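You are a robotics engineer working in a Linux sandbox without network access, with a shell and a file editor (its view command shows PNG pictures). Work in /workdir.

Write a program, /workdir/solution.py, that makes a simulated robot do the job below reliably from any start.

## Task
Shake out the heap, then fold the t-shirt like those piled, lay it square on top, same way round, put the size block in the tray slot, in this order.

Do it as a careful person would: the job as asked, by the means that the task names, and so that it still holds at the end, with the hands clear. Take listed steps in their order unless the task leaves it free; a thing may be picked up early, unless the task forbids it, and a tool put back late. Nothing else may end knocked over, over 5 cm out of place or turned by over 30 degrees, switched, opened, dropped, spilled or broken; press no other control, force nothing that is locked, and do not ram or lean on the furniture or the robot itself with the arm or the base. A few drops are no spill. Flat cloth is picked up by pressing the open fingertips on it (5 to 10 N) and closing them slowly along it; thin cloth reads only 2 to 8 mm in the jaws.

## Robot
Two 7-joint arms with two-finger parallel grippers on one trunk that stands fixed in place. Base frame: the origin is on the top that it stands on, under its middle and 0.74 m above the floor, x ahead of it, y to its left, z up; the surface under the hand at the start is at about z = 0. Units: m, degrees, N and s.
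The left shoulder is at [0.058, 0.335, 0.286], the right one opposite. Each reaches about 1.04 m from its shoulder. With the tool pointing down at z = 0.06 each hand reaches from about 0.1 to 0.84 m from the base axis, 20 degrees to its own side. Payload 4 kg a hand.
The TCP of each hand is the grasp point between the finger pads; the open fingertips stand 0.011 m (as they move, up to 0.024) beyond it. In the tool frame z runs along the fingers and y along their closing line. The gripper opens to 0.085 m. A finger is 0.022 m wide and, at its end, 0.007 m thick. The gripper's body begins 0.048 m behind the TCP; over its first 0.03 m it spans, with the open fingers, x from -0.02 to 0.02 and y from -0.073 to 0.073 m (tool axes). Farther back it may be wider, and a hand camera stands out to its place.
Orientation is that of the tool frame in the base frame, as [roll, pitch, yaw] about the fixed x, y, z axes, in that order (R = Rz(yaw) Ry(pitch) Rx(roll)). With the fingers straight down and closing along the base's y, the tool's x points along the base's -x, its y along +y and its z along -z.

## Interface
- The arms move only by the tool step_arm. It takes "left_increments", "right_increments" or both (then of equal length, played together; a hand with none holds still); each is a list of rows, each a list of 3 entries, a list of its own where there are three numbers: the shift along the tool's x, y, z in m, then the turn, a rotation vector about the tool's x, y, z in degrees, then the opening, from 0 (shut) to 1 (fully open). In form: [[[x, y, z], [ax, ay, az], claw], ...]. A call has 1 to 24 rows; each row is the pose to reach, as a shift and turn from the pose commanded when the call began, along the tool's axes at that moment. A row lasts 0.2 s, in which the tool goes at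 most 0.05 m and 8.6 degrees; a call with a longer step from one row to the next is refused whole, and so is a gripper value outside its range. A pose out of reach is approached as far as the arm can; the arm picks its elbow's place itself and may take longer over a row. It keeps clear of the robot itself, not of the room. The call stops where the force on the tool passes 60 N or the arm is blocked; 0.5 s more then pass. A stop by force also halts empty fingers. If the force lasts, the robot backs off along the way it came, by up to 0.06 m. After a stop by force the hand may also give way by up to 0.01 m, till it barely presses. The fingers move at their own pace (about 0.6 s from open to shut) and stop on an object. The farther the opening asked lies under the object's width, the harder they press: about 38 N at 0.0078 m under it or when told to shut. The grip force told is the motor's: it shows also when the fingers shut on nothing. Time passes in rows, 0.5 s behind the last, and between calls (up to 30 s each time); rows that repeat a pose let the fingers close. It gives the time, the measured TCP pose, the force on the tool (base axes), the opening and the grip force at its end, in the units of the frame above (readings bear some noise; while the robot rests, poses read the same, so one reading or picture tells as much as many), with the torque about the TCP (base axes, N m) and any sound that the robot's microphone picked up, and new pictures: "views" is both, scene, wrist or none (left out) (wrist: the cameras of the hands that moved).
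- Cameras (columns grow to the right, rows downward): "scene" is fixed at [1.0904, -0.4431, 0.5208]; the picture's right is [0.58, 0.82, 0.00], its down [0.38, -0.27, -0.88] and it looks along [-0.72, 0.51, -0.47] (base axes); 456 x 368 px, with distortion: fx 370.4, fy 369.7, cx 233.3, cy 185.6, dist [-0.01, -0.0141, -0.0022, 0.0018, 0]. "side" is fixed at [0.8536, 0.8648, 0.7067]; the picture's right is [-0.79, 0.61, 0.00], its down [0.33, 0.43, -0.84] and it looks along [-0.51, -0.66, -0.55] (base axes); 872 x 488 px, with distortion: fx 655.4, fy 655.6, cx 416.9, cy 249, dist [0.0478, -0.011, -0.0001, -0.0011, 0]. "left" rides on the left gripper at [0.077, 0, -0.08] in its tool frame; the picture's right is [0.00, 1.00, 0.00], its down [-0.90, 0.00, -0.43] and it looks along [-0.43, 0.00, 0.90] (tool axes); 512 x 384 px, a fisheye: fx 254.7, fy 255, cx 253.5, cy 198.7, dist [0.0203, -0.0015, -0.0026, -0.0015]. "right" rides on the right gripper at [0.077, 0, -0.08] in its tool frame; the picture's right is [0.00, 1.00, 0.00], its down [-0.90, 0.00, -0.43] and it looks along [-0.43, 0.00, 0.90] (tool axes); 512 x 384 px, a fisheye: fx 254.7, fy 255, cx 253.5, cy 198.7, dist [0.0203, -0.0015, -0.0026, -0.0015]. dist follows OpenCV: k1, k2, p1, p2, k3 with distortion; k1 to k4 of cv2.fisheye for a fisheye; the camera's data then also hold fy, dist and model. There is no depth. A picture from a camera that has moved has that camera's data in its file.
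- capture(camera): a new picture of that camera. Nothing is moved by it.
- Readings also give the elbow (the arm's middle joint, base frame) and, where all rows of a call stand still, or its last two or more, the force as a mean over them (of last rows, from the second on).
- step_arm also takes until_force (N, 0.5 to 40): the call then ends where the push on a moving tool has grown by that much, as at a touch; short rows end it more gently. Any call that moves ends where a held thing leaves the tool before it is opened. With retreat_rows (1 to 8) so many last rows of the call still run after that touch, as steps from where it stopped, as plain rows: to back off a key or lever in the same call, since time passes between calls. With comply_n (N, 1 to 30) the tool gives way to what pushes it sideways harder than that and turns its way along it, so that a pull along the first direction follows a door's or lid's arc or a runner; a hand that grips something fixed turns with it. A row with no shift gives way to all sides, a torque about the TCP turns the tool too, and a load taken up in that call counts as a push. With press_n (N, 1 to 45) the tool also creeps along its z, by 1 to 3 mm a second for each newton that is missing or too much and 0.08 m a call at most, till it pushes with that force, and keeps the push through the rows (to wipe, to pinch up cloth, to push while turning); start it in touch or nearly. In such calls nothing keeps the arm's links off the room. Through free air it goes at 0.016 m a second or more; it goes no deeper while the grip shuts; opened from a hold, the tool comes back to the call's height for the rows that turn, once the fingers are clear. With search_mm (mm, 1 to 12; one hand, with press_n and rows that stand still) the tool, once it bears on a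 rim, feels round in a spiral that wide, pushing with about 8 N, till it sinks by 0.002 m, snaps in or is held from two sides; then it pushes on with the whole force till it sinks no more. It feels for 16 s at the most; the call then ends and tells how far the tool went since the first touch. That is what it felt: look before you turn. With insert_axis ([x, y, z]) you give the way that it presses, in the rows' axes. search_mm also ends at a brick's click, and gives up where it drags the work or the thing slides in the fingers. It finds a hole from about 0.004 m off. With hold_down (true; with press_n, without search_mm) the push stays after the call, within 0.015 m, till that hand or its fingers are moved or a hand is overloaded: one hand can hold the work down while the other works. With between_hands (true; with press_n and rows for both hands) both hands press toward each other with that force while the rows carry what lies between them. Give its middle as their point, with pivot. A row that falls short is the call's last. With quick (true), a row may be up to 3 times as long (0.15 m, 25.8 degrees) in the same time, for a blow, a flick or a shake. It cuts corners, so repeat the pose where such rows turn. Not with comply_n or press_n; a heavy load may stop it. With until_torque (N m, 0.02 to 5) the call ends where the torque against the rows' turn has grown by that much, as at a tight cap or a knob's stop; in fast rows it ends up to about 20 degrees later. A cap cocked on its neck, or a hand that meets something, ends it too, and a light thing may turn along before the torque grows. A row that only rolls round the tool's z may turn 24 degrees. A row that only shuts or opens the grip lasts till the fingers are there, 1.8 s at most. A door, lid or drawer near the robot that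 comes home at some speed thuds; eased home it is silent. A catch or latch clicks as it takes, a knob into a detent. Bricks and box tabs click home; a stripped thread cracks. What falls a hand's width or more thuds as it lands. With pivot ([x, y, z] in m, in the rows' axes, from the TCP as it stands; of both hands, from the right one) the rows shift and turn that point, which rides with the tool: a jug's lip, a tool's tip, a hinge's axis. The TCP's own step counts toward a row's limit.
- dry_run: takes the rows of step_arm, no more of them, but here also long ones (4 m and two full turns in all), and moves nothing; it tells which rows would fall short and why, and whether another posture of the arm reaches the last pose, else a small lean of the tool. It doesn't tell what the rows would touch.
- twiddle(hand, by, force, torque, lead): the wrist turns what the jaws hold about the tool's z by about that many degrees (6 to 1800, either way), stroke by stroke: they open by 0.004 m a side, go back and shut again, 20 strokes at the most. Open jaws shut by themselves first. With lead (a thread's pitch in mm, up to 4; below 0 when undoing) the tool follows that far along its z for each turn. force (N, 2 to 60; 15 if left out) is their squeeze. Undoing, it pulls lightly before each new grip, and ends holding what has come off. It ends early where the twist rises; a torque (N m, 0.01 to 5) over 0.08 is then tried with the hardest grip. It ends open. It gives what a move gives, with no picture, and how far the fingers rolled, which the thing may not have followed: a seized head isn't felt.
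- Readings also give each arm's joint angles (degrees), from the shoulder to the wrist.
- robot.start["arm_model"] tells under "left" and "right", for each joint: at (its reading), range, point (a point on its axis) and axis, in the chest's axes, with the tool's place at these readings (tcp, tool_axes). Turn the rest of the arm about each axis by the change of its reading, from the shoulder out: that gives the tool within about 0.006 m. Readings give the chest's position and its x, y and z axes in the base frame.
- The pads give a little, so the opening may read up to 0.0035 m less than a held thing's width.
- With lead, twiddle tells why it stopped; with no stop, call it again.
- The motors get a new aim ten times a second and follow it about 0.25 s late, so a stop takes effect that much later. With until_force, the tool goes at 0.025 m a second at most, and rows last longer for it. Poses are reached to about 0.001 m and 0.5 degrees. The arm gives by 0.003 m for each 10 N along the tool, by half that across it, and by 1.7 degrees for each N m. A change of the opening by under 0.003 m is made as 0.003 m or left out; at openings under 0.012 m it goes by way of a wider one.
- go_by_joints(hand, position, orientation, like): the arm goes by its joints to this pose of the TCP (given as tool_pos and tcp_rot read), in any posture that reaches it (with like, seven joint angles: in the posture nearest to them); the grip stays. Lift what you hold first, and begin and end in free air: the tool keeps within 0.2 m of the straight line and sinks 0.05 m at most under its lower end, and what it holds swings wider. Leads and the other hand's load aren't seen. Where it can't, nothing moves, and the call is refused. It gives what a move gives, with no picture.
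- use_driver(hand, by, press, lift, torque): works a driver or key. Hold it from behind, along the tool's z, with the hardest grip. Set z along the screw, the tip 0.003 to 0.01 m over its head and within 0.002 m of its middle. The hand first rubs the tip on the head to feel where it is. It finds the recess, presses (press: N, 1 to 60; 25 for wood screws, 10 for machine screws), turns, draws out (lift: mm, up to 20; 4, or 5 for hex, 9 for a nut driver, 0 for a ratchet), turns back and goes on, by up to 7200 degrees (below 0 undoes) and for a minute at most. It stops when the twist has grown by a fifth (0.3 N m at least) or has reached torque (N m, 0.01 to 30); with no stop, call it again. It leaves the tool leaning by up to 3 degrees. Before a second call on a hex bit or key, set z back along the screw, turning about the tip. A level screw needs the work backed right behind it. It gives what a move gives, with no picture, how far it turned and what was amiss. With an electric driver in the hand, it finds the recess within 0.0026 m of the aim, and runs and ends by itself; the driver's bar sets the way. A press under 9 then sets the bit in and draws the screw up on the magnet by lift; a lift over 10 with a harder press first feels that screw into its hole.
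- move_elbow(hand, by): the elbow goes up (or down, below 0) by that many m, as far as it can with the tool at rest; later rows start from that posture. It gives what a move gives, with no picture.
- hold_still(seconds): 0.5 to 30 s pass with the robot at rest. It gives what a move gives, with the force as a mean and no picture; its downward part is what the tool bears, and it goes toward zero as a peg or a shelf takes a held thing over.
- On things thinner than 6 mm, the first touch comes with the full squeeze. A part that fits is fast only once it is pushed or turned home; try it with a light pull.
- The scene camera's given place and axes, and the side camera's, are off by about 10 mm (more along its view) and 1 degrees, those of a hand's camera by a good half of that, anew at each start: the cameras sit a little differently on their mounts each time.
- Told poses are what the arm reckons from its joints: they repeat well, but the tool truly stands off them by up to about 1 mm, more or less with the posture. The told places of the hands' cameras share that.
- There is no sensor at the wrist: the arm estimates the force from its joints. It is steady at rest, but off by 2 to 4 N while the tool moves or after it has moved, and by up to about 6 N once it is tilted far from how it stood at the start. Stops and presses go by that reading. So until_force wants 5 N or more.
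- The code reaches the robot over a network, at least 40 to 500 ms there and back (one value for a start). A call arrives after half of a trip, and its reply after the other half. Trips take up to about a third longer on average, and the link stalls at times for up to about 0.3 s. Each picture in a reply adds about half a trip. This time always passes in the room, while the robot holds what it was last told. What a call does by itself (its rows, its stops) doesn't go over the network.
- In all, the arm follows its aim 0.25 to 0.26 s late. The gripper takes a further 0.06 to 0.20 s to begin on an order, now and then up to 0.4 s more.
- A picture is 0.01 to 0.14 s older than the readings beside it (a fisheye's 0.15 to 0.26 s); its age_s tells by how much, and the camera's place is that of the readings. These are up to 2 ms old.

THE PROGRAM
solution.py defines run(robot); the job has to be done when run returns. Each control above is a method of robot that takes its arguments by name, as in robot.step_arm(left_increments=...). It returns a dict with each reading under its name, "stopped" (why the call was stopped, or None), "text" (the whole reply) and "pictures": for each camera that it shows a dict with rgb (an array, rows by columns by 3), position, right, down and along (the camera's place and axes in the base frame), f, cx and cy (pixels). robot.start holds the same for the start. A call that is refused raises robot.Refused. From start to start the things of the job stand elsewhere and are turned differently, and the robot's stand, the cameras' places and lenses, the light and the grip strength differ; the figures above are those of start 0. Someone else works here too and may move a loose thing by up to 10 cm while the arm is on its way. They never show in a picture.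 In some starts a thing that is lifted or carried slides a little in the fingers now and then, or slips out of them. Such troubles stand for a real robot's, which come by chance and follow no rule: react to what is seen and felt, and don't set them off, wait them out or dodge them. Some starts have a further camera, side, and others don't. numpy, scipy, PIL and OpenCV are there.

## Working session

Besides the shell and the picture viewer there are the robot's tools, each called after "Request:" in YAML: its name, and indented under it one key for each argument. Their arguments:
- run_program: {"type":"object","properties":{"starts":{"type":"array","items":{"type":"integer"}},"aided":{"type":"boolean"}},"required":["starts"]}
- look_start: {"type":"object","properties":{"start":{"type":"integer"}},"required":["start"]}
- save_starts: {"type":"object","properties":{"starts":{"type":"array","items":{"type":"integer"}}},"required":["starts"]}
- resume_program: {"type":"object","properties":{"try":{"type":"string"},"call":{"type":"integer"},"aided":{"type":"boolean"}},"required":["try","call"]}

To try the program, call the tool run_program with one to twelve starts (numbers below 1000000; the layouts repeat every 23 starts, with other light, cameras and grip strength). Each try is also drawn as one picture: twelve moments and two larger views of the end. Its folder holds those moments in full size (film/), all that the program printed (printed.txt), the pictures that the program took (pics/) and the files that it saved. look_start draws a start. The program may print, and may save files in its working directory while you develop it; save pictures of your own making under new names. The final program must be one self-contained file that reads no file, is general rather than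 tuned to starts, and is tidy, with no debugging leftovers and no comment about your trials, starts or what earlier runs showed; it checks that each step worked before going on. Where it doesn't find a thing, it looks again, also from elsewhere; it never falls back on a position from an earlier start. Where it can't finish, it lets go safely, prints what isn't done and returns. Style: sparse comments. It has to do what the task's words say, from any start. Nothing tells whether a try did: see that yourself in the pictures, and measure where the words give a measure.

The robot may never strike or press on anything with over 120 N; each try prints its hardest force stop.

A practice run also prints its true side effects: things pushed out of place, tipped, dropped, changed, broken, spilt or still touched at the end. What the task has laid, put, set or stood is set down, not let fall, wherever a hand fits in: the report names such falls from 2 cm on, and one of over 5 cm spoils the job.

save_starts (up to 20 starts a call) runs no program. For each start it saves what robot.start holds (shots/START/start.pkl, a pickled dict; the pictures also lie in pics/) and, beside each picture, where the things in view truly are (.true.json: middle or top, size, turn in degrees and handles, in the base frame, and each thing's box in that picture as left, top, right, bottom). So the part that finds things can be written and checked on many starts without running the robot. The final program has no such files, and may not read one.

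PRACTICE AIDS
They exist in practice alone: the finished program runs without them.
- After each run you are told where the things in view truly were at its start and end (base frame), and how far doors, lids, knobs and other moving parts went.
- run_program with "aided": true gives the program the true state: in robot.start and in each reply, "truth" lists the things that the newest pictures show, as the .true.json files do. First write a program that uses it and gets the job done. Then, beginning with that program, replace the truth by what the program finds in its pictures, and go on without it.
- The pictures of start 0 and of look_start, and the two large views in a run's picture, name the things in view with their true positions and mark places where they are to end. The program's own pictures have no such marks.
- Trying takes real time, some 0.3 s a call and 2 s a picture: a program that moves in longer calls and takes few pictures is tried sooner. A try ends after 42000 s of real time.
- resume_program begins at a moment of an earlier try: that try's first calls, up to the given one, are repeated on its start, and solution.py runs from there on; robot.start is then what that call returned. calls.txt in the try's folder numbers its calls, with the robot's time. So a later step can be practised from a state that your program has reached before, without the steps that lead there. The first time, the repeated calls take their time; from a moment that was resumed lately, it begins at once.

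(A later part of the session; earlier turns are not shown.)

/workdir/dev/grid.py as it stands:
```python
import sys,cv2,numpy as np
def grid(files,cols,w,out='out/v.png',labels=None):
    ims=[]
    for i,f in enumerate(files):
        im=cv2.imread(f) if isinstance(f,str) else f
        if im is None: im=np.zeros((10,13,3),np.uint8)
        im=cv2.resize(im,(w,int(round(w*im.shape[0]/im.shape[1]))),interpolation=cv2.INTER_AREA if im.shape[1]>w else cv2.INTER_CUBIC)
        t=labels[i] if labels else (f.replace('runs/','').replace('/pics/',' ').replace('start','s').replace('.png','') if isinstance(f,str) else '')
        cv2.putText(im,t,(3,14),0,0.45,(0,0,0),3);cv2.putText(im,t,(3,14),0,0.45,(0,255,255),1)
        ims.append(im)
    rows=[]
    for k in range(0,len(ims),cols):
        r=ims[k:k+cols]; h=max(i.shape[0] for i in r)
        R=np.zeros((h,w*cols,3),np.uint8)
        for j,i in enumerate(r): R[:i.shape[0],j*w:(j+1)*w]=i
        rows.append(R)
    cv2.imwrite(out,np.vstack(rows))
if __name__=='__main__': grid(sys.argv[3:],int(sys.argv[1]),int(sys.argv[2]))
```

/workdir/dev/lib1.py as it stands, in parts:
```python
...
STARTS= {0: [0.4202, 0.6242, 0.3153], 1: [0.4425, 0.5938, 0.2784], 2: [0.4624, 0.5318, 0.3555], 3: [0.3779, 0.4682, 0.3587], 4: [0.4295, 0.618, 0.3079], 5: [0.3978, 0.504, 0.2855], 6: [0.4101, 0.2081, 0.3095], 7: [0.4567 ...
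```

View /workdir/out/v.png

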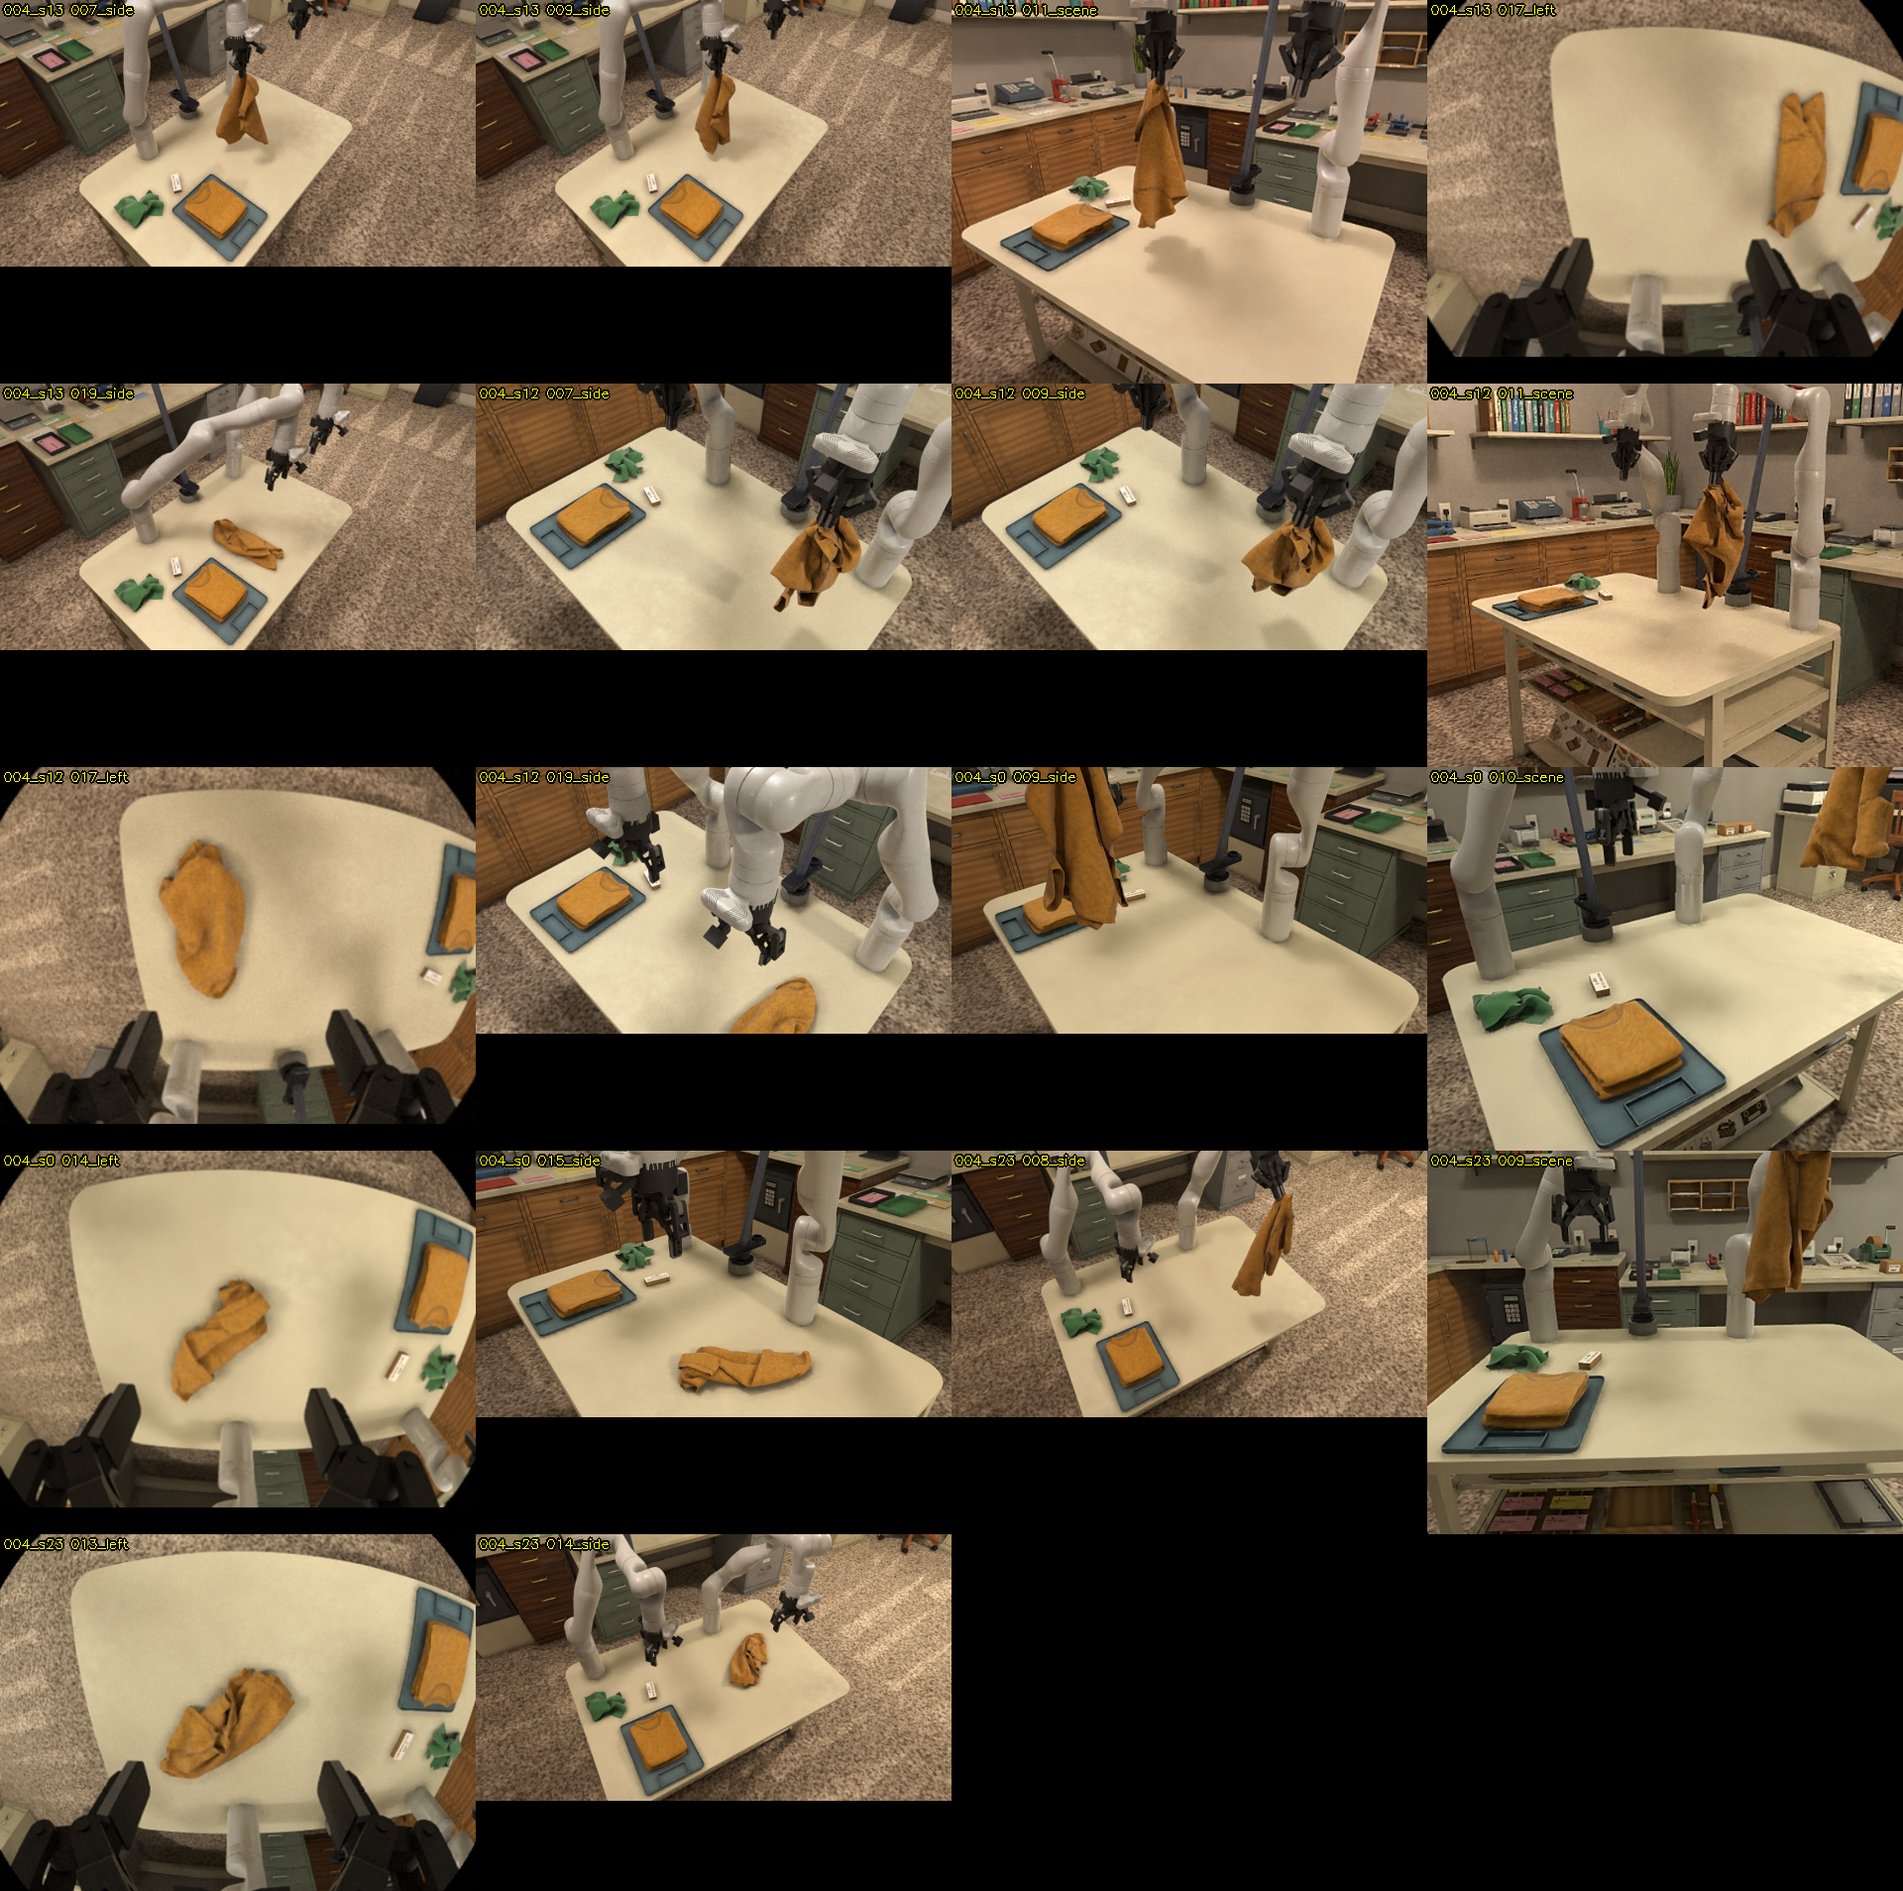

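```bash
cd /workdir; cat > dev/lib2.py <<'E'
import time
import numpy as np
import cv2
from scipy.spatial.transform import Rotation as Rot

HANDS = ("left", "right")
OTHER = {"left": "right", "right": "left"}
SIDE = {"left": 1, "right": -1}
SHOULDER={'left':np.array([0.06,0.33,0.286]),'right':np.array([0.06,-0.33,0.286])}
UPPER,FORE,TOOL=0.4208,0.3143,0.3095
FLIP=np.diag([-1.,1.,-1.])
N=None
def norm(v): return float(np.linalg.norm(v))
def unit(v):
    v=np.asarray(v,float); return v/(norm(v)+1e-12)
def heading(v): return np.degrees(np.arctan2(v[1],v[0]))
def ray(a): return np.array([np.cos(np.radians(a)),np.sin(np.radians(a))])
def near(a,to,period=360.): return a+period*np.round((to-a)/period)
def frame(q):
    """q = x y z yaw leanx leany claw"""
    return Rot.from_rotvec([q[5],-q[4],0],degrees=True).as_matrix()@Rot.from_euler('z',q[3],degrees=True).as_matrix()@FLIP

def planar(r,z,lean):
    wr=r-TOOL*np.sin(np.radians(lean)); wz=z+TOOL*np.cos(np.radians(lean))-0.286
    d=np.hypot(wr,wz)
    j4=np.degrees(np.arccos(np.clip((d*d-UPPER**2-FORE**2)/(2*UPPER*FORE),-1,1)))
    j2=np.degrees(np.arctan2(wr,wz)-np.arctan2(FORE*np.sin(np.radians(j4)),UPPER+FORE*np.cos(np.radians(j4))))
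    return wr,d,j2,j4,180-lean-j2-j4
LEANS=np.arange(-45,75.1,0.5)
def radial_lean(h,p):
    v=np.asarray(p[:2])-SHOULDER[h][:2]
    wr,d,j2,j4,j6=planar(norm(v),p[2],LEANS)
    bad=np.maximum(d-0.715,0)+np.maximum(0.262-d,0)+np.maximum(0.16-wr,0)+np.maximum(np.abs(j6)-108,0)/200
    return LEANS[np.argmin(bad*5000+np.abs(LEANS))]
def auto_lean(h,p): return radial_lean(h,p)*unit(np.asarray(p[:2])-SHOULDER[h][:2])
def mid(h,p): return heading(np.asarray(p)[:2]-SHOULDER[h][:2])-180

def project(pic,P):
    v=(np.asarray(P,float)-pic['position'])@np.array([pic['right'],pic['down'],pic['along']]).T
    r=np.hypot(v[...,0],v[...,1])+1e-9; k=pic['dist']
    t=np.arctan2(r,v[...,2])
    if pic['model']=='fisheye':
        s=t*(1+k[0]*t**2+k[1]*t**4+k[2]*t**6+k[3]*t**8)/r
        x,y=v[...,0]*s,v[...,1]*s; ok=t<1.08
    else:
        z=np.maximum(v[...,2],1e-3); a,b=v[...,0]/z,v[...,1]/z; q=np.minimum(a*a+b*b,4)
        s=1+k[0]*q+k[1]*q*q+k[4]*q**3
        x,y=a*s+2*k[2]*a*b+k[3]*(q+2*a*a),b*s+k[2]*(q+2*b*b)+2*k[3]*a*b; ok=t<0.9
    return np.stack([x*pic['f']+pic['cx'],y*pic['fy']+pic['cy']],-1),ok

class Grid:
    def __init__(g,x0,x1,y0,y1,res):
        g.o=np.array([x0,y0]); g.res=res
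        g.xy=np.stack(np.meshgrid(np.arange(x0,x1,res),np.arange(y0,y1,res),indexing='ij'),-1)
    def ortho(g,pic,z):
        uv,ok=project(pic,np.dstack([g.xy,np.full(g.xy.shape[:2],z)]))
        h,w=pic['rgb'].shape[:2]; u,v=uv[...,0],uv[...,1]
        ok&=(u>1)&(u<w-2)&(v>1)&(v<h-2)
        if pic['model']=='fisheye': ok&=(v<238)|((np.abs(u-pic['cx'])<70)&(v<325))
        return cv2.remap(np.ascontiguousarray(pic['rgb']),uv.astype(np.float32),None,cv2.INTER_LINEAR).astype(np.float32),ok

def cloth_mask(g,pic,z=0.006):
    im,ok=g.ortho(pic,z)
    im=cv2.GaussianBlur(im,(0,0),0.8)+3
    b=im[...,2]/im[...,0]
    tb=np.median(b[ok&(im[...,1]>np.percentile(im[...,1][ok],60))])
    return ok&(b<0.55*tb)&(im[...,1]/im[...,0]<0.85)&(im[...,0]>35),im

class Bot:
    def __init__(s, robot):
        s.robot=robot; s.r=robot.start
        s.claw={h:min(1.,s.r[h+'_gripper_width']/0.085) for h in HANDS}
        for h in HANDS:
            if s.claw[h]<0.15: s.claw[h]=0.
        s.t0=time.time(); s.truth=s.r.get('truth'); s.f=open('log.txt','w'); s.n=0; s.shots=[]
    def pos(s,h): return np.array(s.r[h+'_tool_pos'],float)
    def rot(s,h): return Rot.from_euler('xyz',s.r[h+'_tcp_rot'],degrees=True).as_matrix()
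    def holds(s,h): return 0.001<s.r[h+'_gripper_width']<0.03
    def q(s,h):
        P,R=s.pos(h),s.rot(h)
        lean=unit(R[:2,2])*np.degrees(np.arccos(np.clip(-R[2,2],-1,1)))
        Y=Rot.from_rotvec([lean[1],-lean[0],0],degrees=True).as_matrix().T@R@FLIP
        yaw=near(heading(Y[:,0]),mid(h,P)-SIDE[h]*s.r[h+'_joint angles'][6])
        return np.array([*P,yaw,*lean,s.claw[h]])
    def log(s,*a):
        print('[%d|%.1f|%.0f]'%(s.n,s.r['t'],time.time()-s.t0),*a,file=s.f,flush=True)
    def state(s,tag=''):
        s.log(tag,s.r['stopped'] or '',[l for l in s.r['text'].split('\n') if ':' not in l[:24] and 'allow a turn' not in l and not l.startswith('stopped')] or '')
        for h in HANDS:
            print('      ',h[0],np.round(s.q(h),3).tolist(),'F',s.r[h+'_ft_force'],'w',s.r[h+'_gripper_width'],s.r[h+'_finger_force'],'j',np.round(s.r[h+'_joint angles']).astype(int).tolist(),file=s.f,flush=True)
    def play(s,paths,tag='',**kw):
        n=max(len(p) for p in paths.values())
        paths={h:list(p)+[p[-1]]*(n-len(p)) for h,p in paths.items()}
        for i in range(0,n,24):
            a={}
            for h,p in paths.items():
                P,R=s.pos(h),s.rot(h)
                a[h+'_increments']=[[(R.T@(q[:3]-P)).tolist(),Rot.from_matrix(R.T@frame(q)).as_rotvec(degrees=True).tolist(),float(np.clip(q[6],0,1))] for q in p[i:i+24]]
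                s.claw[h]=p[i:i+24][-1][6]
            s.r=s.robot.step_arm(**a,**kw); s.n+=1
            s.state('%s(%d)'%(tag,len(a[h+'_increments'])))
            if s.r['stopped']: break
        return s.r
    def lines(s,goals,step=0.048,turn=8.2,cur=None):
        """goal: (x,y,z,yaw,claw[,leanx,leany])"""
        cur=dict(cur or {h:s.q(h) for h in goals})
        out={h:[] for h in goals}
        for k in range(max(len(g) for g in goals.values())):
            dense={}
            for h,g in goals.items():
                w=list(g[min(k,len(g)-1)])+[None]*7
                w=[w[j] for j in (0,1,2,3,5,6,4)]
                nxt=np.array([cur[h][j] if w[j] is None else w[j] for j in range(7)],float)
                if w[4] is None and norm(nxt[:3]-cur[h][:3])>1e-4: nxt[4:6]=auto_lean(h,nxt)
                f=np.linspace(0,1,13)[:,None]
                D=cur[h]+(nxt-cur[h])*f
                A=np.array([auto_lean(h,q) for q in D])
                D[:,4:6]+=0.8*(A-A[0]*(1-f)-A[-1]*f)*(np.linalg.norm(A,axis=1)>np.linalg.norm(D[:,4:6],axis=1))[:,None]
                dense[h]=D; cur[h]=nxt
            cost=np.max([np.maximum(np.linalg.norm(np.diff(D[:,:3],axis=0),axis=1)/step,np.linalg.norm(np.diff(D[:,3:6],axis=0),axis=1)*1.04/turn) for D in dense.values()],axis=0)+1e-6
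            c=np.r_[0,np.cumsum(cost)]; n=int(np.ceil(c[-1]))
            for h,D in dense.items():
                out[h]+=list(np.array([np.interp(np.linspace(0,c[-1],n+1)[1:],c,D[:,j]) for j in range(7)]).T)
        return out
    def go(s,goals,tag='',step=0.047,turn=8.,**kw):
        goals={h:(g if isinstance(g,list) else [g]) for h,g in goals.items()}
        if kw.get('quick'): step,turn=min(3*step,0.11),2.3*turn
        return s.play(s.lines(goals,step,turn),tag,**kw)
    def settle(s,h,p,yaw):
        lean=radial_lean(h,p); az=mid(h,p)+180
        _,_,j2,j4,j6=planar(norm(np.array(p[:2])-SHOULDER[h][:2]),p[2],lean)
        like=[-SIDE[h]*az,j2,0,j4,0,j6,-SIDE[h]*(yaw-mid(h,p))]
        R=frame([*p,yaw,*(lean*ray(az))])
        try:
            s.r=s.robot.go_by_joints(hand=h,position=[float(v) for v in p],orientation=Rot.from_matrix(R).as_euler('xyz',degrees=True).tolist(),like=[float(v) for v in like]); s.n+=1
            s.state('joints '+h)
        except s.robot.Refused as e:
            s.log('refused',e); s.go({h:(*p,yaw)},'instead',quick=True)
    def pinch(s,hands,n=4,press=7,wait=2):
        paths={}
        for h in hands:
            q=s.q(h)
            paths[h]=[np.r_[q[:6],c] for c in [q[6]]*wait+list(np.linspace(q[6],0,n+1)[1:])+[0]]
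        return s.play(paths,'pinch',press_n=press)
    def cap(s,c,tag=''):
        r=s.robot.capture(camera=c); s.n+=1
        if 'truth' in r: s.truth=r['truth']
        p=r['pictures'][c]
        s.shots.append(dict(tag=tag,cam=c,pic=p,truth=s.truth,n=s.n,r={k:v for k,v in s.r.items() if k not in('pictures','truth','text')}))
        return p
    def dump(s):
        import pickle
        pickle.dump(s.shots,open('shots.pkl','wb'))
    def thing(s,name):
        for x in s.truth:
            if x['name']==name: return x
    def shirt(s): return s.thing('orange club t-shirt')
    def tell(s,tag=''):
        x=s.shirt(); s.log('TRUTH',tag,x and {k:x[k] for k in ('own_corners','neck','top_z','lies_open')})

def which(robot):
    p=robot.start['left_tool_pos']
    return min(STARTS,key=lambda k:np.abs(np.array(STARTS[k])-p).sum())
E
tail -1 dev/lib1.py >> dev/lib2.py
cat > dev/e3.py <<'E'
# first grasp, radial closing, force stretch, third pair
VAR={0:('S',1,1,'H'),2:('S',0,1,'S'),6:('S',1,0,'H'),13:('S',0,0,'S'),15:('S',1,1,'S'),17:('S',0,1,'H'),
     1:('T',1,1,'H'),7:('T',0,1,'H'),8:('T',1,0,'S'),9:('T',0,0,'H'),22:('T',1,1,'S'),12:('T',0,1,'S')}
class Job:
    def __init__(j,robot):
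        j.b=b=Bot(robot); j.k=which(robot); j.first,j.radial,j.force,j.third=VAR[j.k]
    def survey(j):
        b=j.b
        for h in HANDS[::1 if b.pos('left')[1]<0.3 else -1]:
            p=(0.5,0.42 if h=='left' else -0.3,0.42)
            b.settle(h,p,-180)
        for h in HANDS: b.cap(h,'survey')
        tr=[x for s in b.shots for x in s['truth'] if x['name']=='shirt tray'][0]
        c=np.array(tr['centre'][:2]); u=ray(tr['yaw']); v=ray(tr['yaw']-90)
        j.tray=np.array([c+a*0.125*u+e*0.163*v for a,e in((1,1),(1,-1),(-1,-1),(-1,1))])
        j.yc=max(j.tray[:,1].max()+0.27,0.0); j.g=Grid(0.05,0.74,j.yc-0.45,j.yc+0.42,0.002)
        b.log('yc',j.yc)
        ty=c[1]
        for L,R in (((0.42,0.42,0.33,-250),(0.42,ty-0.05,0.30,-80)),((0.40,0.38,0.30,-110),(0.45,ty,0.25,-220))):
            b.go({'left':L,'right':R},'survey',quick=True)
            for h in HANDS: b.cap(h,'survey')
    def park(j,h):
        return (0.42,j.yc+0.42,0.4,-180,1) if h=='left' else (0.42,min(j.yc-0.55,-0.3),0.4,-180,1)
    def sil(j,h,tag):
        m,im=cloth_mask(j.g,j.b.cap(h,tag)); j.b.tell(tag)
        t=np.zeros(m.shape,np.uint8); cv2.fillPoly(t,[np.round((j.tray-j.g.o)/j.g.res)[:,::-1].astype(np.int32)],1)
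        m=cv2.morphologyEx((m&(t==0)).astype(np.uint8),cv2.MORPH_OPEN,np.ones((3,3)))
        n,lab,st,_=cv2.connectedComponentsWithStats(m)
        m=lab==1+np.argmax(st[1:,4]); j.b.dump()
        return j.g.xy[m]
    def spot(j,h,p,pts,other=None,inset=0.018):
        loc=pts[np.linalg.norm(pts-p,axis=1)<0.045]
        u=unit(loc.mean(0)-p) if len(loc) else unit(pts.mean(0)-p)
        return j.aim(h,p+u*inset,heading(u)+(0 if j.radial else 90),other)
    def aim(j,h,p,along,other=None):
        lean=radial_lean(h,(*p,0.03)); m=mid(h,p)
        if abs(lean)>3: along=m+90
        opts=[near(along-90,m,180)+d for d in(-180,0,180)]
        cost=lambda y: abs(y-m)/90+10*(abs(y-m)>150)+(0 if other is None or norm(other-p)>0.3 else 3*max(0,-ray(y)@unit(other-p)))
        return p,min(opts,key=cost)
    def take(j,spots,claw=0.5):
        b=j.b
        b.go({h:(*p,0.16,y,claw) for h,(p,y) in spots.items()},'over',quick=True)
        b.go({h:[(*p,0.06),(*p,0.033)] for h,(p,y) in spots.items()},'down')
        b.pinch(list(spots))
    def trail(j,h,length):
        b=j.b; o=OTHER[h]; s=SIDE[h]; z=length+0.05
        y1=j.yc+(0.24 if h=='left' else -0.26); y0=y1-s*(length+0.0)
        P=b.pos(h)
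        b.go({h:[(*P[:2],0.25),(0.4,y0,z)],o:[(N,N,0.3,N,1),j.park(o)]},'hang',quick=True)
        if not b.holds(h): return None
        b.cap('scene','hang'); b.tell('hang')
        b.go({h:[(0.4,y0+s*0.08,z-0.05),(0.4,y1,0.07)],o:[j.park(o),(0.48,y1-s*0.40,0.36,-180,1)]},'trail')
        pts=j.sil(o,'trail')
        d=np.linalg.norm(pts-b.pos(h)[:2],axis=1); tip=pts[d>d.max()-0.004].mean(0)
        b.log('tip',tip,d.max())
        return tip,pts
    def fling(j,dist,most,out,length=0.42):
        b=j.b; L,R=b.q('left'),b.q('right')
        turn=near(90-heading(L[:2]-R[:2]),0)
        yaw={h:np.clip(b.q(h)[3]+turn,-300,-40) for h in HANDS}
        x0,x1=(0.22,0.67) if out else (0.68,0.23); z=length+0.04; e=np.sign(x1-x0)
        both=lambda W,d:{h:[(x,j.yc+SIDE[h]*d/2,zz,yaw[h]) for x,zz in W] for h in HANDS}
        g=both([(0.42,z)],dist)
        for h in HANDS: g[h].insert(0,(N,N,0.13))
        b.go(g,'lift',step=0.03,quick=True)
        if j.force and all(map(b.holds,HANDS)):
            b.go(both([(0.42,z)],most),'stretch',step=0.01,until_force=5)
            dist=norm(b.pos('left')-b.pos('right'))-0.02
        b.log('dist',dist)
        if not all(map(b.holds,HANDS)): return False
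        b.go(both([(0.42,z),(0.5,z+0.05),(0.5,z+0.05),(0.38,z-0.03),(0.38,z-0.03),(0.48,z+0.05),(0.48,z+0.05),(x0,z)],dist),'shake',quick=True)
        b.cap('scene','pair'); b.cap('side','pair'); b.cap('left','pair'); b.tell('pair')
        if not all(map(b.holds,HANDS)): return False
        b.go(both([(x0+e*0.08,z-0.05),(x1,0.045)],dist),'lay')
        return True
    def release(j,tag):
        b=j.b
        b.go({h:[(N,N,N,N,0.5),(N,N,N,N,0.5),(N,N,max(0.14,b.pos(h)[2]))] for h in HANDS},'release')
        b.go({'left':(0.5,j.yc+0.04,0.42,-180,1),'right':j.park('right')},'clear',quick=True)
        b.cap('side',tag)
        return j.sil('left',tag)
    def run(j):
        b=j.b; j.survey()
        x=[x for s in b.shots for x in s['truth'] if x['name']=='orange club t-shirt'][-1]
        c=np.array(x['centre'][:2]); oc=np.array(x['own_corners'])[:,:2]
        b.go({'right':j.park('right')},'park',quick=True)
        h='left'
        if j.first=='S':
            u=unit(c-oc[3]); j.take({h:j.aim(h,oc[3]+0.015*u,heading(u))}); length=0.45
        else:
            p,y=j.aim(h,c,0)
            b.go({h:(*p,0.2,y,0.8)},'over',quick=True); b.go({h:[(*p,0.1),(N,N,N,N,0),(N,N,N,N,0)]},'grab'); length=0.33
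        t=j.trail(h,length)
        if t is None: return
        if j.first=='T':
            j.take({'right':j.spot('right',*t)})
            b.go({'left':[(N,N,N,N,0.7),(N,N,N,N,0.7),(N,N,0.2)]},'let go')
            h='right'; t=j.trail(h,0.45)
            if t is None: return
        o=OTHER[h]; j.take({o:j.spot(o,*t)})
        d=norm(b.pos('left')-b.pos('right'))
        j.fling(d-(0.01 if j.force else -0.01),d+0.12,True,0.36)
        pts=j.release('second')
        for rnd in range(2):
            x=b.shirt(); oc=np.array(x['own_corners'])[:,:2]; neck=np.array(x['neck'][:2])
            if x['lies_open']>0.7:
                u=unit(neck-oc[:2].mean(0)); v=np.array([-u[1],u[0]])
                pair=[]
                for sg in(1,-1):
                    col=pts[np.abs((pts-neck)@v-sg*0.11)<0.005]
                    pair.append(col[np.argmax(col@u)])
                dist,most=0.2,0.3
            else:
                opts=[(oc[:2],0.22,0.36),(oc[2:],0.36,0.52)][::1 if (j.third=='H')==(rnd==0) else -1]
                opts=[o for o in opts if norm(o[0][0]-o[0][1])>0.15] or [(oc[[0,2]],0.22,0.5)]
                pair,dist,most=opts[0]
            pair=sorted(pair,key=lambda p:-p[1])
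            d=norm(pair[0]-pair[1]); b.log('pair',pair,d)
            if d<0.14: break
            j.take({h:j.spot(h,p,pts,q) for h,p,q in zip(HANDS,pair,pair[::-1])})
            j.force=1
            j.fling(min(dist,d),most,rnd==1)
            pts=j.release('round%d'%rnd)
            if time.time()-b.t0>3000: break
def run(robot):
    j=Job(robot)
    try: j.run()
    except Exception:
        import traceback; j.b.log(traceback.format_exc()); print('EXC')
    j.b.dump()
E
cat dev/lib2.py dev/e3.py > solution.py
cat > dev/fake.py <<'E'
"""Kinematic stand-in for the robot: checks row limits and catches coding errors."""
import pickle, json, numpy as np, sys
from scipy.spatial.transform import Rotation as Rot
class Fake:
    class Refused(Exception): pass
    def __init__(s,k,draw=None):
        s.start=pickle.load(open(f'/workdir/shots/{k}/start.pkl','rb'))
        T={}
        for c in ('scene','side','left','right'):
            for x in json.load(open(f'/workdir/shots/{k}/pics/000_{c}.true.json'))['things']: T[x['name']]=x
        s.truth=list(T.values()); s.start['truth']=s.truth
        s.r={a:b for a,b in s.start.items() if a!='pictures'}; s.draw=draw; s.rows=0
    def _set(s,h,P,R):
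        s.r[h+'_tool_pos']=np.round(P,4).tolist(); s.r[h+'_tcp_rot']=Rot.from_matrix(R).as_euler('xyz',degrees=True).tolist()
    def step_arm(s,quick=False,**kw):
        s.r=dict(s.r); n=0
        for h in ('left','right'):
            rows=kw.get(h+'_increments')
            if rows is None: continue
            assert 1<=len(rows)<=24; n=len(rows)
            P=np.array(s.r[h+'_tool_pos']); R=Rot.from_euler('xyz',s.r[h+'_tcp_rot'],degrees=True).as_matrix()
            p0,r0=np.zeros(3),Rot.identity(); m=3 if quick else 1; sg=-1 if h=='left' else 1; j=list(s.r[h+'_joint angles'])
            sh=np.array([0.06,0.33*-sg])
            for p,rv,c in rows:
                r=Rot.from_rotvec(rv,degrees=True); d=(r0.inv()*r).as_rotvec(degrees=True)
                if np.linalg.norm(np.array(p)-p0)>0.05*m or np.linalg.norm(d)>8.6*m: raise s.Refused(f'{h} step {np.linalg.norm(np.array(p)-p0)} {np.linalg.norm(d)}')
                a=(P+R@p0)[:2]-sh; b=(P+R@p)[:2]-sh
                j[6]+=sg*(-d[2]-np.degrees(np.arctan2(a[0]*b[1]-a[1]*b[0],a@b)))
                if abs(j[6])>175: print('J7 limit',h,j[6])
                W=P+R@p-0.3095*(R@r.as_matrix())[:,2]-np.r_[sh,0.286]
                if not 0.243<np.linalg.norm(W)<0.735: print('REACH',h,np.round(P+R@p,3),round(np.linalg.norm(W),3))
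                p0,r0=np.array(p),r
            s._set(h,P+R@p0,R@r0.as_matrix()); s.r[h+'_joint angles']=j
            s.r[h+'_gripper_width']=max(0.004,c*0.085)
        s.r['t']+=0.2*n+0.8
        return s.r
    def go_by_joints(s,hand,position,orientation,like=None):
        s.r=dict(s.r); s._set(hand,np.array(position),Rot.from_euler('xyz',orientation,degrees=True).as_matrix()); s.r[hand+'_joint angles']=like; return s.r
    def hold_still(s,seconds): return s.r
    def capture(s,camera):
        p=dict(s.start['pictures'][camera])
        if camera in('left','right'):
            P=np.array(s.r[camera+'_tool_pos']); R=Rot.from_euler('xyz',s.r[camera+'_tcp_rot'],degrees=True).as_matrix()
            p.update(position=P+R@[0.077,0,-0.08],right=R@[0,1,0],down=R@[-0.9023,0,-0.4311],along=R@[-0.4311,0,0.9023])
            if s.draw: p['rgb']=s.draw(p)
        return dict(s.r,pictures={camera:p},truth=s.truth)
E
cat > dev/t1.py <<'E'
import sys,os; sys.path[:0]=['/workdir','/workdir/dev']; os.chdir('/tmp')
import solution as S, fake, numpy as np, cv2
for k in S.VAR:
    def draw(p):
        im=np.zeros((384,512,3),np.uint8)+np.uint8([220,205,160])
        y=J.yc if hasattr(J,'yc') else 0
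        uv,_=S.project(p,[[0.3,y-0.2,0],[0.5,y-0.18,0],[0.5,y+0.2,0],[0.3,y+0.18,0]])
        cv2.fillPoly(im,[uv.astype(np.int32)],(190,120,30)); return im
    f=fake.Fake(k,draw); J=S.Job(f); J.run(); print(k,J.yc,f.r['t'],J.b.n)
E
python3 dev/t1.py 2>&1 | tail -40
```

```text
numpy/_core/fromnumeric.py:3860: RuntimeWarning: Mean of empty slice.
  return _methods._mean(a, axis=axis, dtype=dtype,
numpy/_core/_methods.py:144: RuntimeWarning: invalid value encountered in divide
  ret = ret.dtype.type(ret / rcount)
Traceback (most recent call last):
  File "/workdir/dev/t1.py", line 9, in <module>
    f=fake.Fake(k,draw); J=S.Job(f); J.run(); print(k,J.yc,f.r['t'],J.b.n)
                                     ~~~~~^^
  File "/workdir/solution.py", line 258, in run
    t=j.trail(h,length)
  File "/workdir/solution.py", line 218, in trail
    pts=j.sil(o,'trail')
  File "/workdir/solution.py", line 193, in sil
    m=lab==1+np.argmax(st[1:,4]); j.b.dump()
             ~~~~~~~~~^^^^^^^^^^
ValueError: attempt to get argmax of an empty sequence
```

```bash
cd /workdir; sed -i 's/im\[...,1\]>np.percentile/im[...,1]>=np.percentile/' dev/lib2.py; cat dev/lib2.py dev/e3.py > solution.py; python3 dev/t1.py 2>&1 | tail -40
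cat > dev/util.py <<'E'
import sys,json,pickle,glob,numpy as np,cv2
sys.path[:0]=['/workdir','/workdir/dev']
from grid import grid
def load(f):
    p=json.load(open(f.replace('.png','.json')))
    p={k:(np.array(v) if isinstance(v,list) else v) for k,v in p.items()}
    p['rgb']=cv2.imread(f)[:,:,::-1].copy(); return p
def bgr(im): return np.clip(im,0,255).astype(np.uint8)[:,:,::-1].copy()
def outline(im,m,col=(255,0,0)):
    cs,_=cv2.findContours(m.astype(np.uint8),cv2.RETR_LIST,cv2.CHAIN_APPROX_NONE); cv2.drawContours(im,cs,-1,col,1); return im
E
python3 - <<'E'
import sys; sys.path.insert(0,'/workdir/dev')
from util import *
import lib2 as S
ims=[]
for f in ['004_start13/pics/017_left','004_start13/pics/018_right','004_start12/pics/017_left','004_start12/pics/018_right','004_start0/pics/014_left','004_start23/pics/013_left']:
    g=S.Grid(0.05,0.8,-0.3,0.6,0.002)
    m,im=S.cloth_mask(g,load('runs/'+f+'.png'))
    ims.append(outline(bgr(im),m))
grid(ims,3,450)
E
```

```text
0 0.19182570414382616 85.6 60
2 0.20593297193020432 84.8 60
6 0.0 84.60000000000001 59
13 0.050000000000000044 83.00000000000001 59
REACH right [0.703 0.469 0.093] 0.736
REACH right [0.703 0.469 0.06 ] 0.742
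REACH right [0.703 0.469 0.033] 0.748
REACH right [0.703 0.47  0.033] 0.748
REACH right [0.703 0.47  0.033] 0.748
REACH right [0.703 0.47  0.033] 0.748
REACH right [0.703 0.47  0.033] 0.748
REACH right [0.703 0.47  0.033] 0.748
REACH right [0.703 0.47  0.033] 0.748
REACH right [0.703 0.47  0.033] 0.748
REACH right [0.703 0.47  0.082] 0.738
REACH right [0.703 0.469 0.093] 0.736
REACH right [0.703 0.469 0.06 ] 0.742
REACH right [0.703 0.469 0.033] 0.748
REACH right [0.703 0.47  0.033] 0.748
REACH right [0.703 0.47  0.033] 0.748
REACH right [0.703 0.47  0.033] 0.748
REACH right [0.703 0.47  0.033] 0.748
REACH right [0.703 0.47  0.033] 0.748
REACH right [0.703 0.47  0.033] 0.748
REACH right [0.703 0.47  0.033] 0.748
REACH right [0.703 0.47  0.081] 0.738
15 0.25114678942714797 85.8 60
Traceback (most recent call last):
  File "/workdir/dev/t1.py", line 9, in <module>
    f=fake.Fake(k,draw); J=S.Job(f); J.run(); print(k,J.yc,f.r['t'],J.b.n)
                                     ~~~~~^^
  File "/workdir/solution.py", line 248, in run
    b=j.b; j.survey()
           ~~~~~~~~^^
  File "/workdir/solution.py", line 177, in survey
    tr=[x for s in b.shots for x in s['truth'] if x['name']=='shirt tray'][0]
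       ~~~~~~~~~~~~~~~~~~~~~~~~~~~~~~~~~~~~~~~~~~~~~~~~~~~~~~~~~~~~~~~~~~~^^^
IndexError: list index out of range
```

View /workdir/out/v.png

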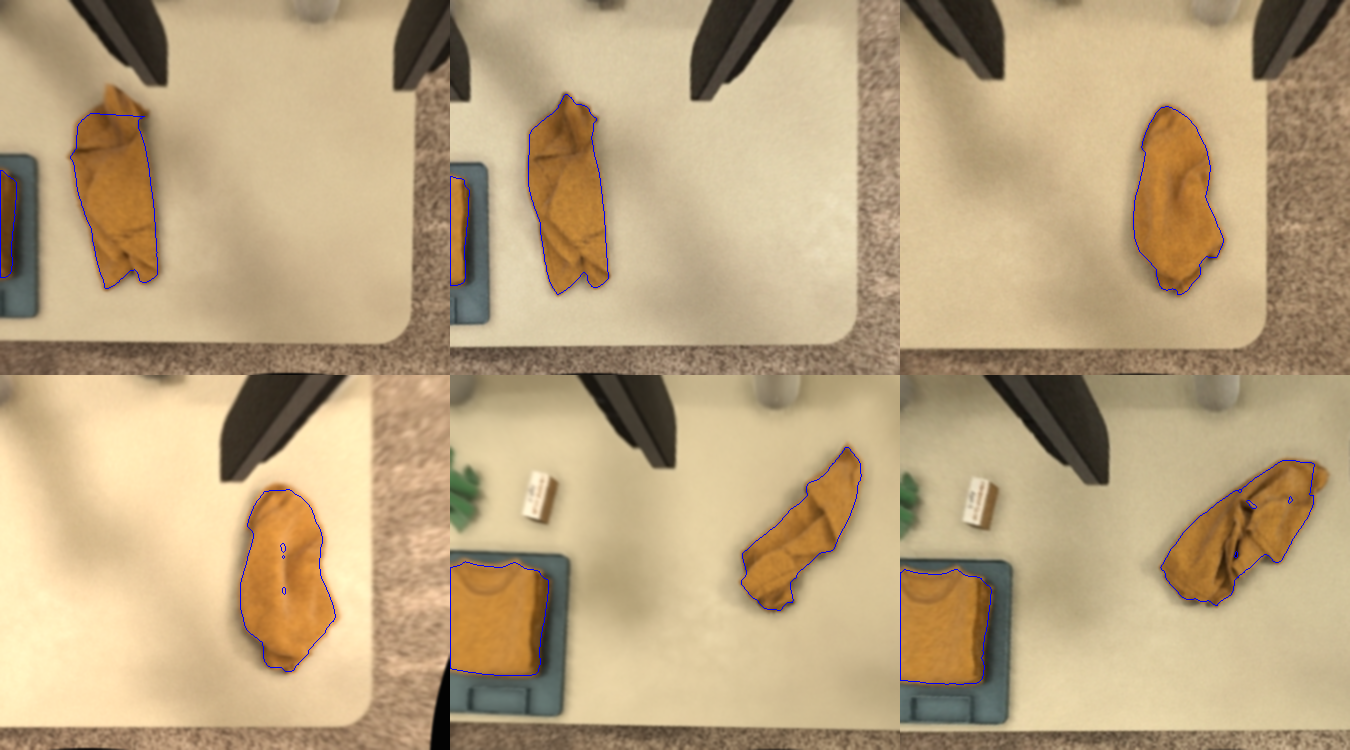

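```bash
cd /workdir; python3 - <<'E'
s=open('dev/lib2.py').read()
s=s.replace("        if pic['model']=='fisheye': ok&=(v<238)|((np.abs(u-pic['cx'])<70)&(v<325))\n","")
s=s.replace("b<0.55*tb","b<0.6*tb")
open('dev/lib2.py','w').write(s)
s=open('dev/e3.py').read()
s=s.replace("""tr=[x for s in b.shots for x in s['truth'] if x['name']=='shirt tray'][0]
        c=np.array(tr['centre'][:2]); u=ray(tr['yaw']); v=ray(tr['yaw']-90)""","""tr=[x for x in b.robot.start['truth'] if x['name']=='tray slot'][0]
        u=ray(tr['yaw']); v=ray(tr['yaw']-90); c=np.array(tr['top'][:2])-0.134*v""")
s=s.replace("x=[x for s in b.shots for x in s['truth'] if x['name']=='orange club t-shirt'][-1]","x=[x for T in [b.robot.start['truth']]+[s['truth'] for s in b.shots] for x in T if x['name']=='orange club t-shirt'][-1]")
open('dev/e3.py','w').write(s)
E
cat dev/lib2.py dev/e3.py > solution.py; python3 dev/t1.py 2>&1 | grep -v "REACH right" | tail -40
```

```text
0 0.19116432660642213 85.6 60
2 0.20626346394649406 84.8 60
6 0.0 84.60000000000001 59
13 0.051000000000000045 82.80000000000001 59
15 0.2502310110686536 85.8 60
17 0.21437247084847605 84.8 60
1 0.27213676627886696 97.80000000000001 67
7 0.0 95.40000000000002 67
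8 0.1460518538011503 93.60000000000001 66
9 0.2956634754667744 92.2 66
22 0.29434643457536713 97.60000000000001 67
12 0.0 96.40000000000002 67
```

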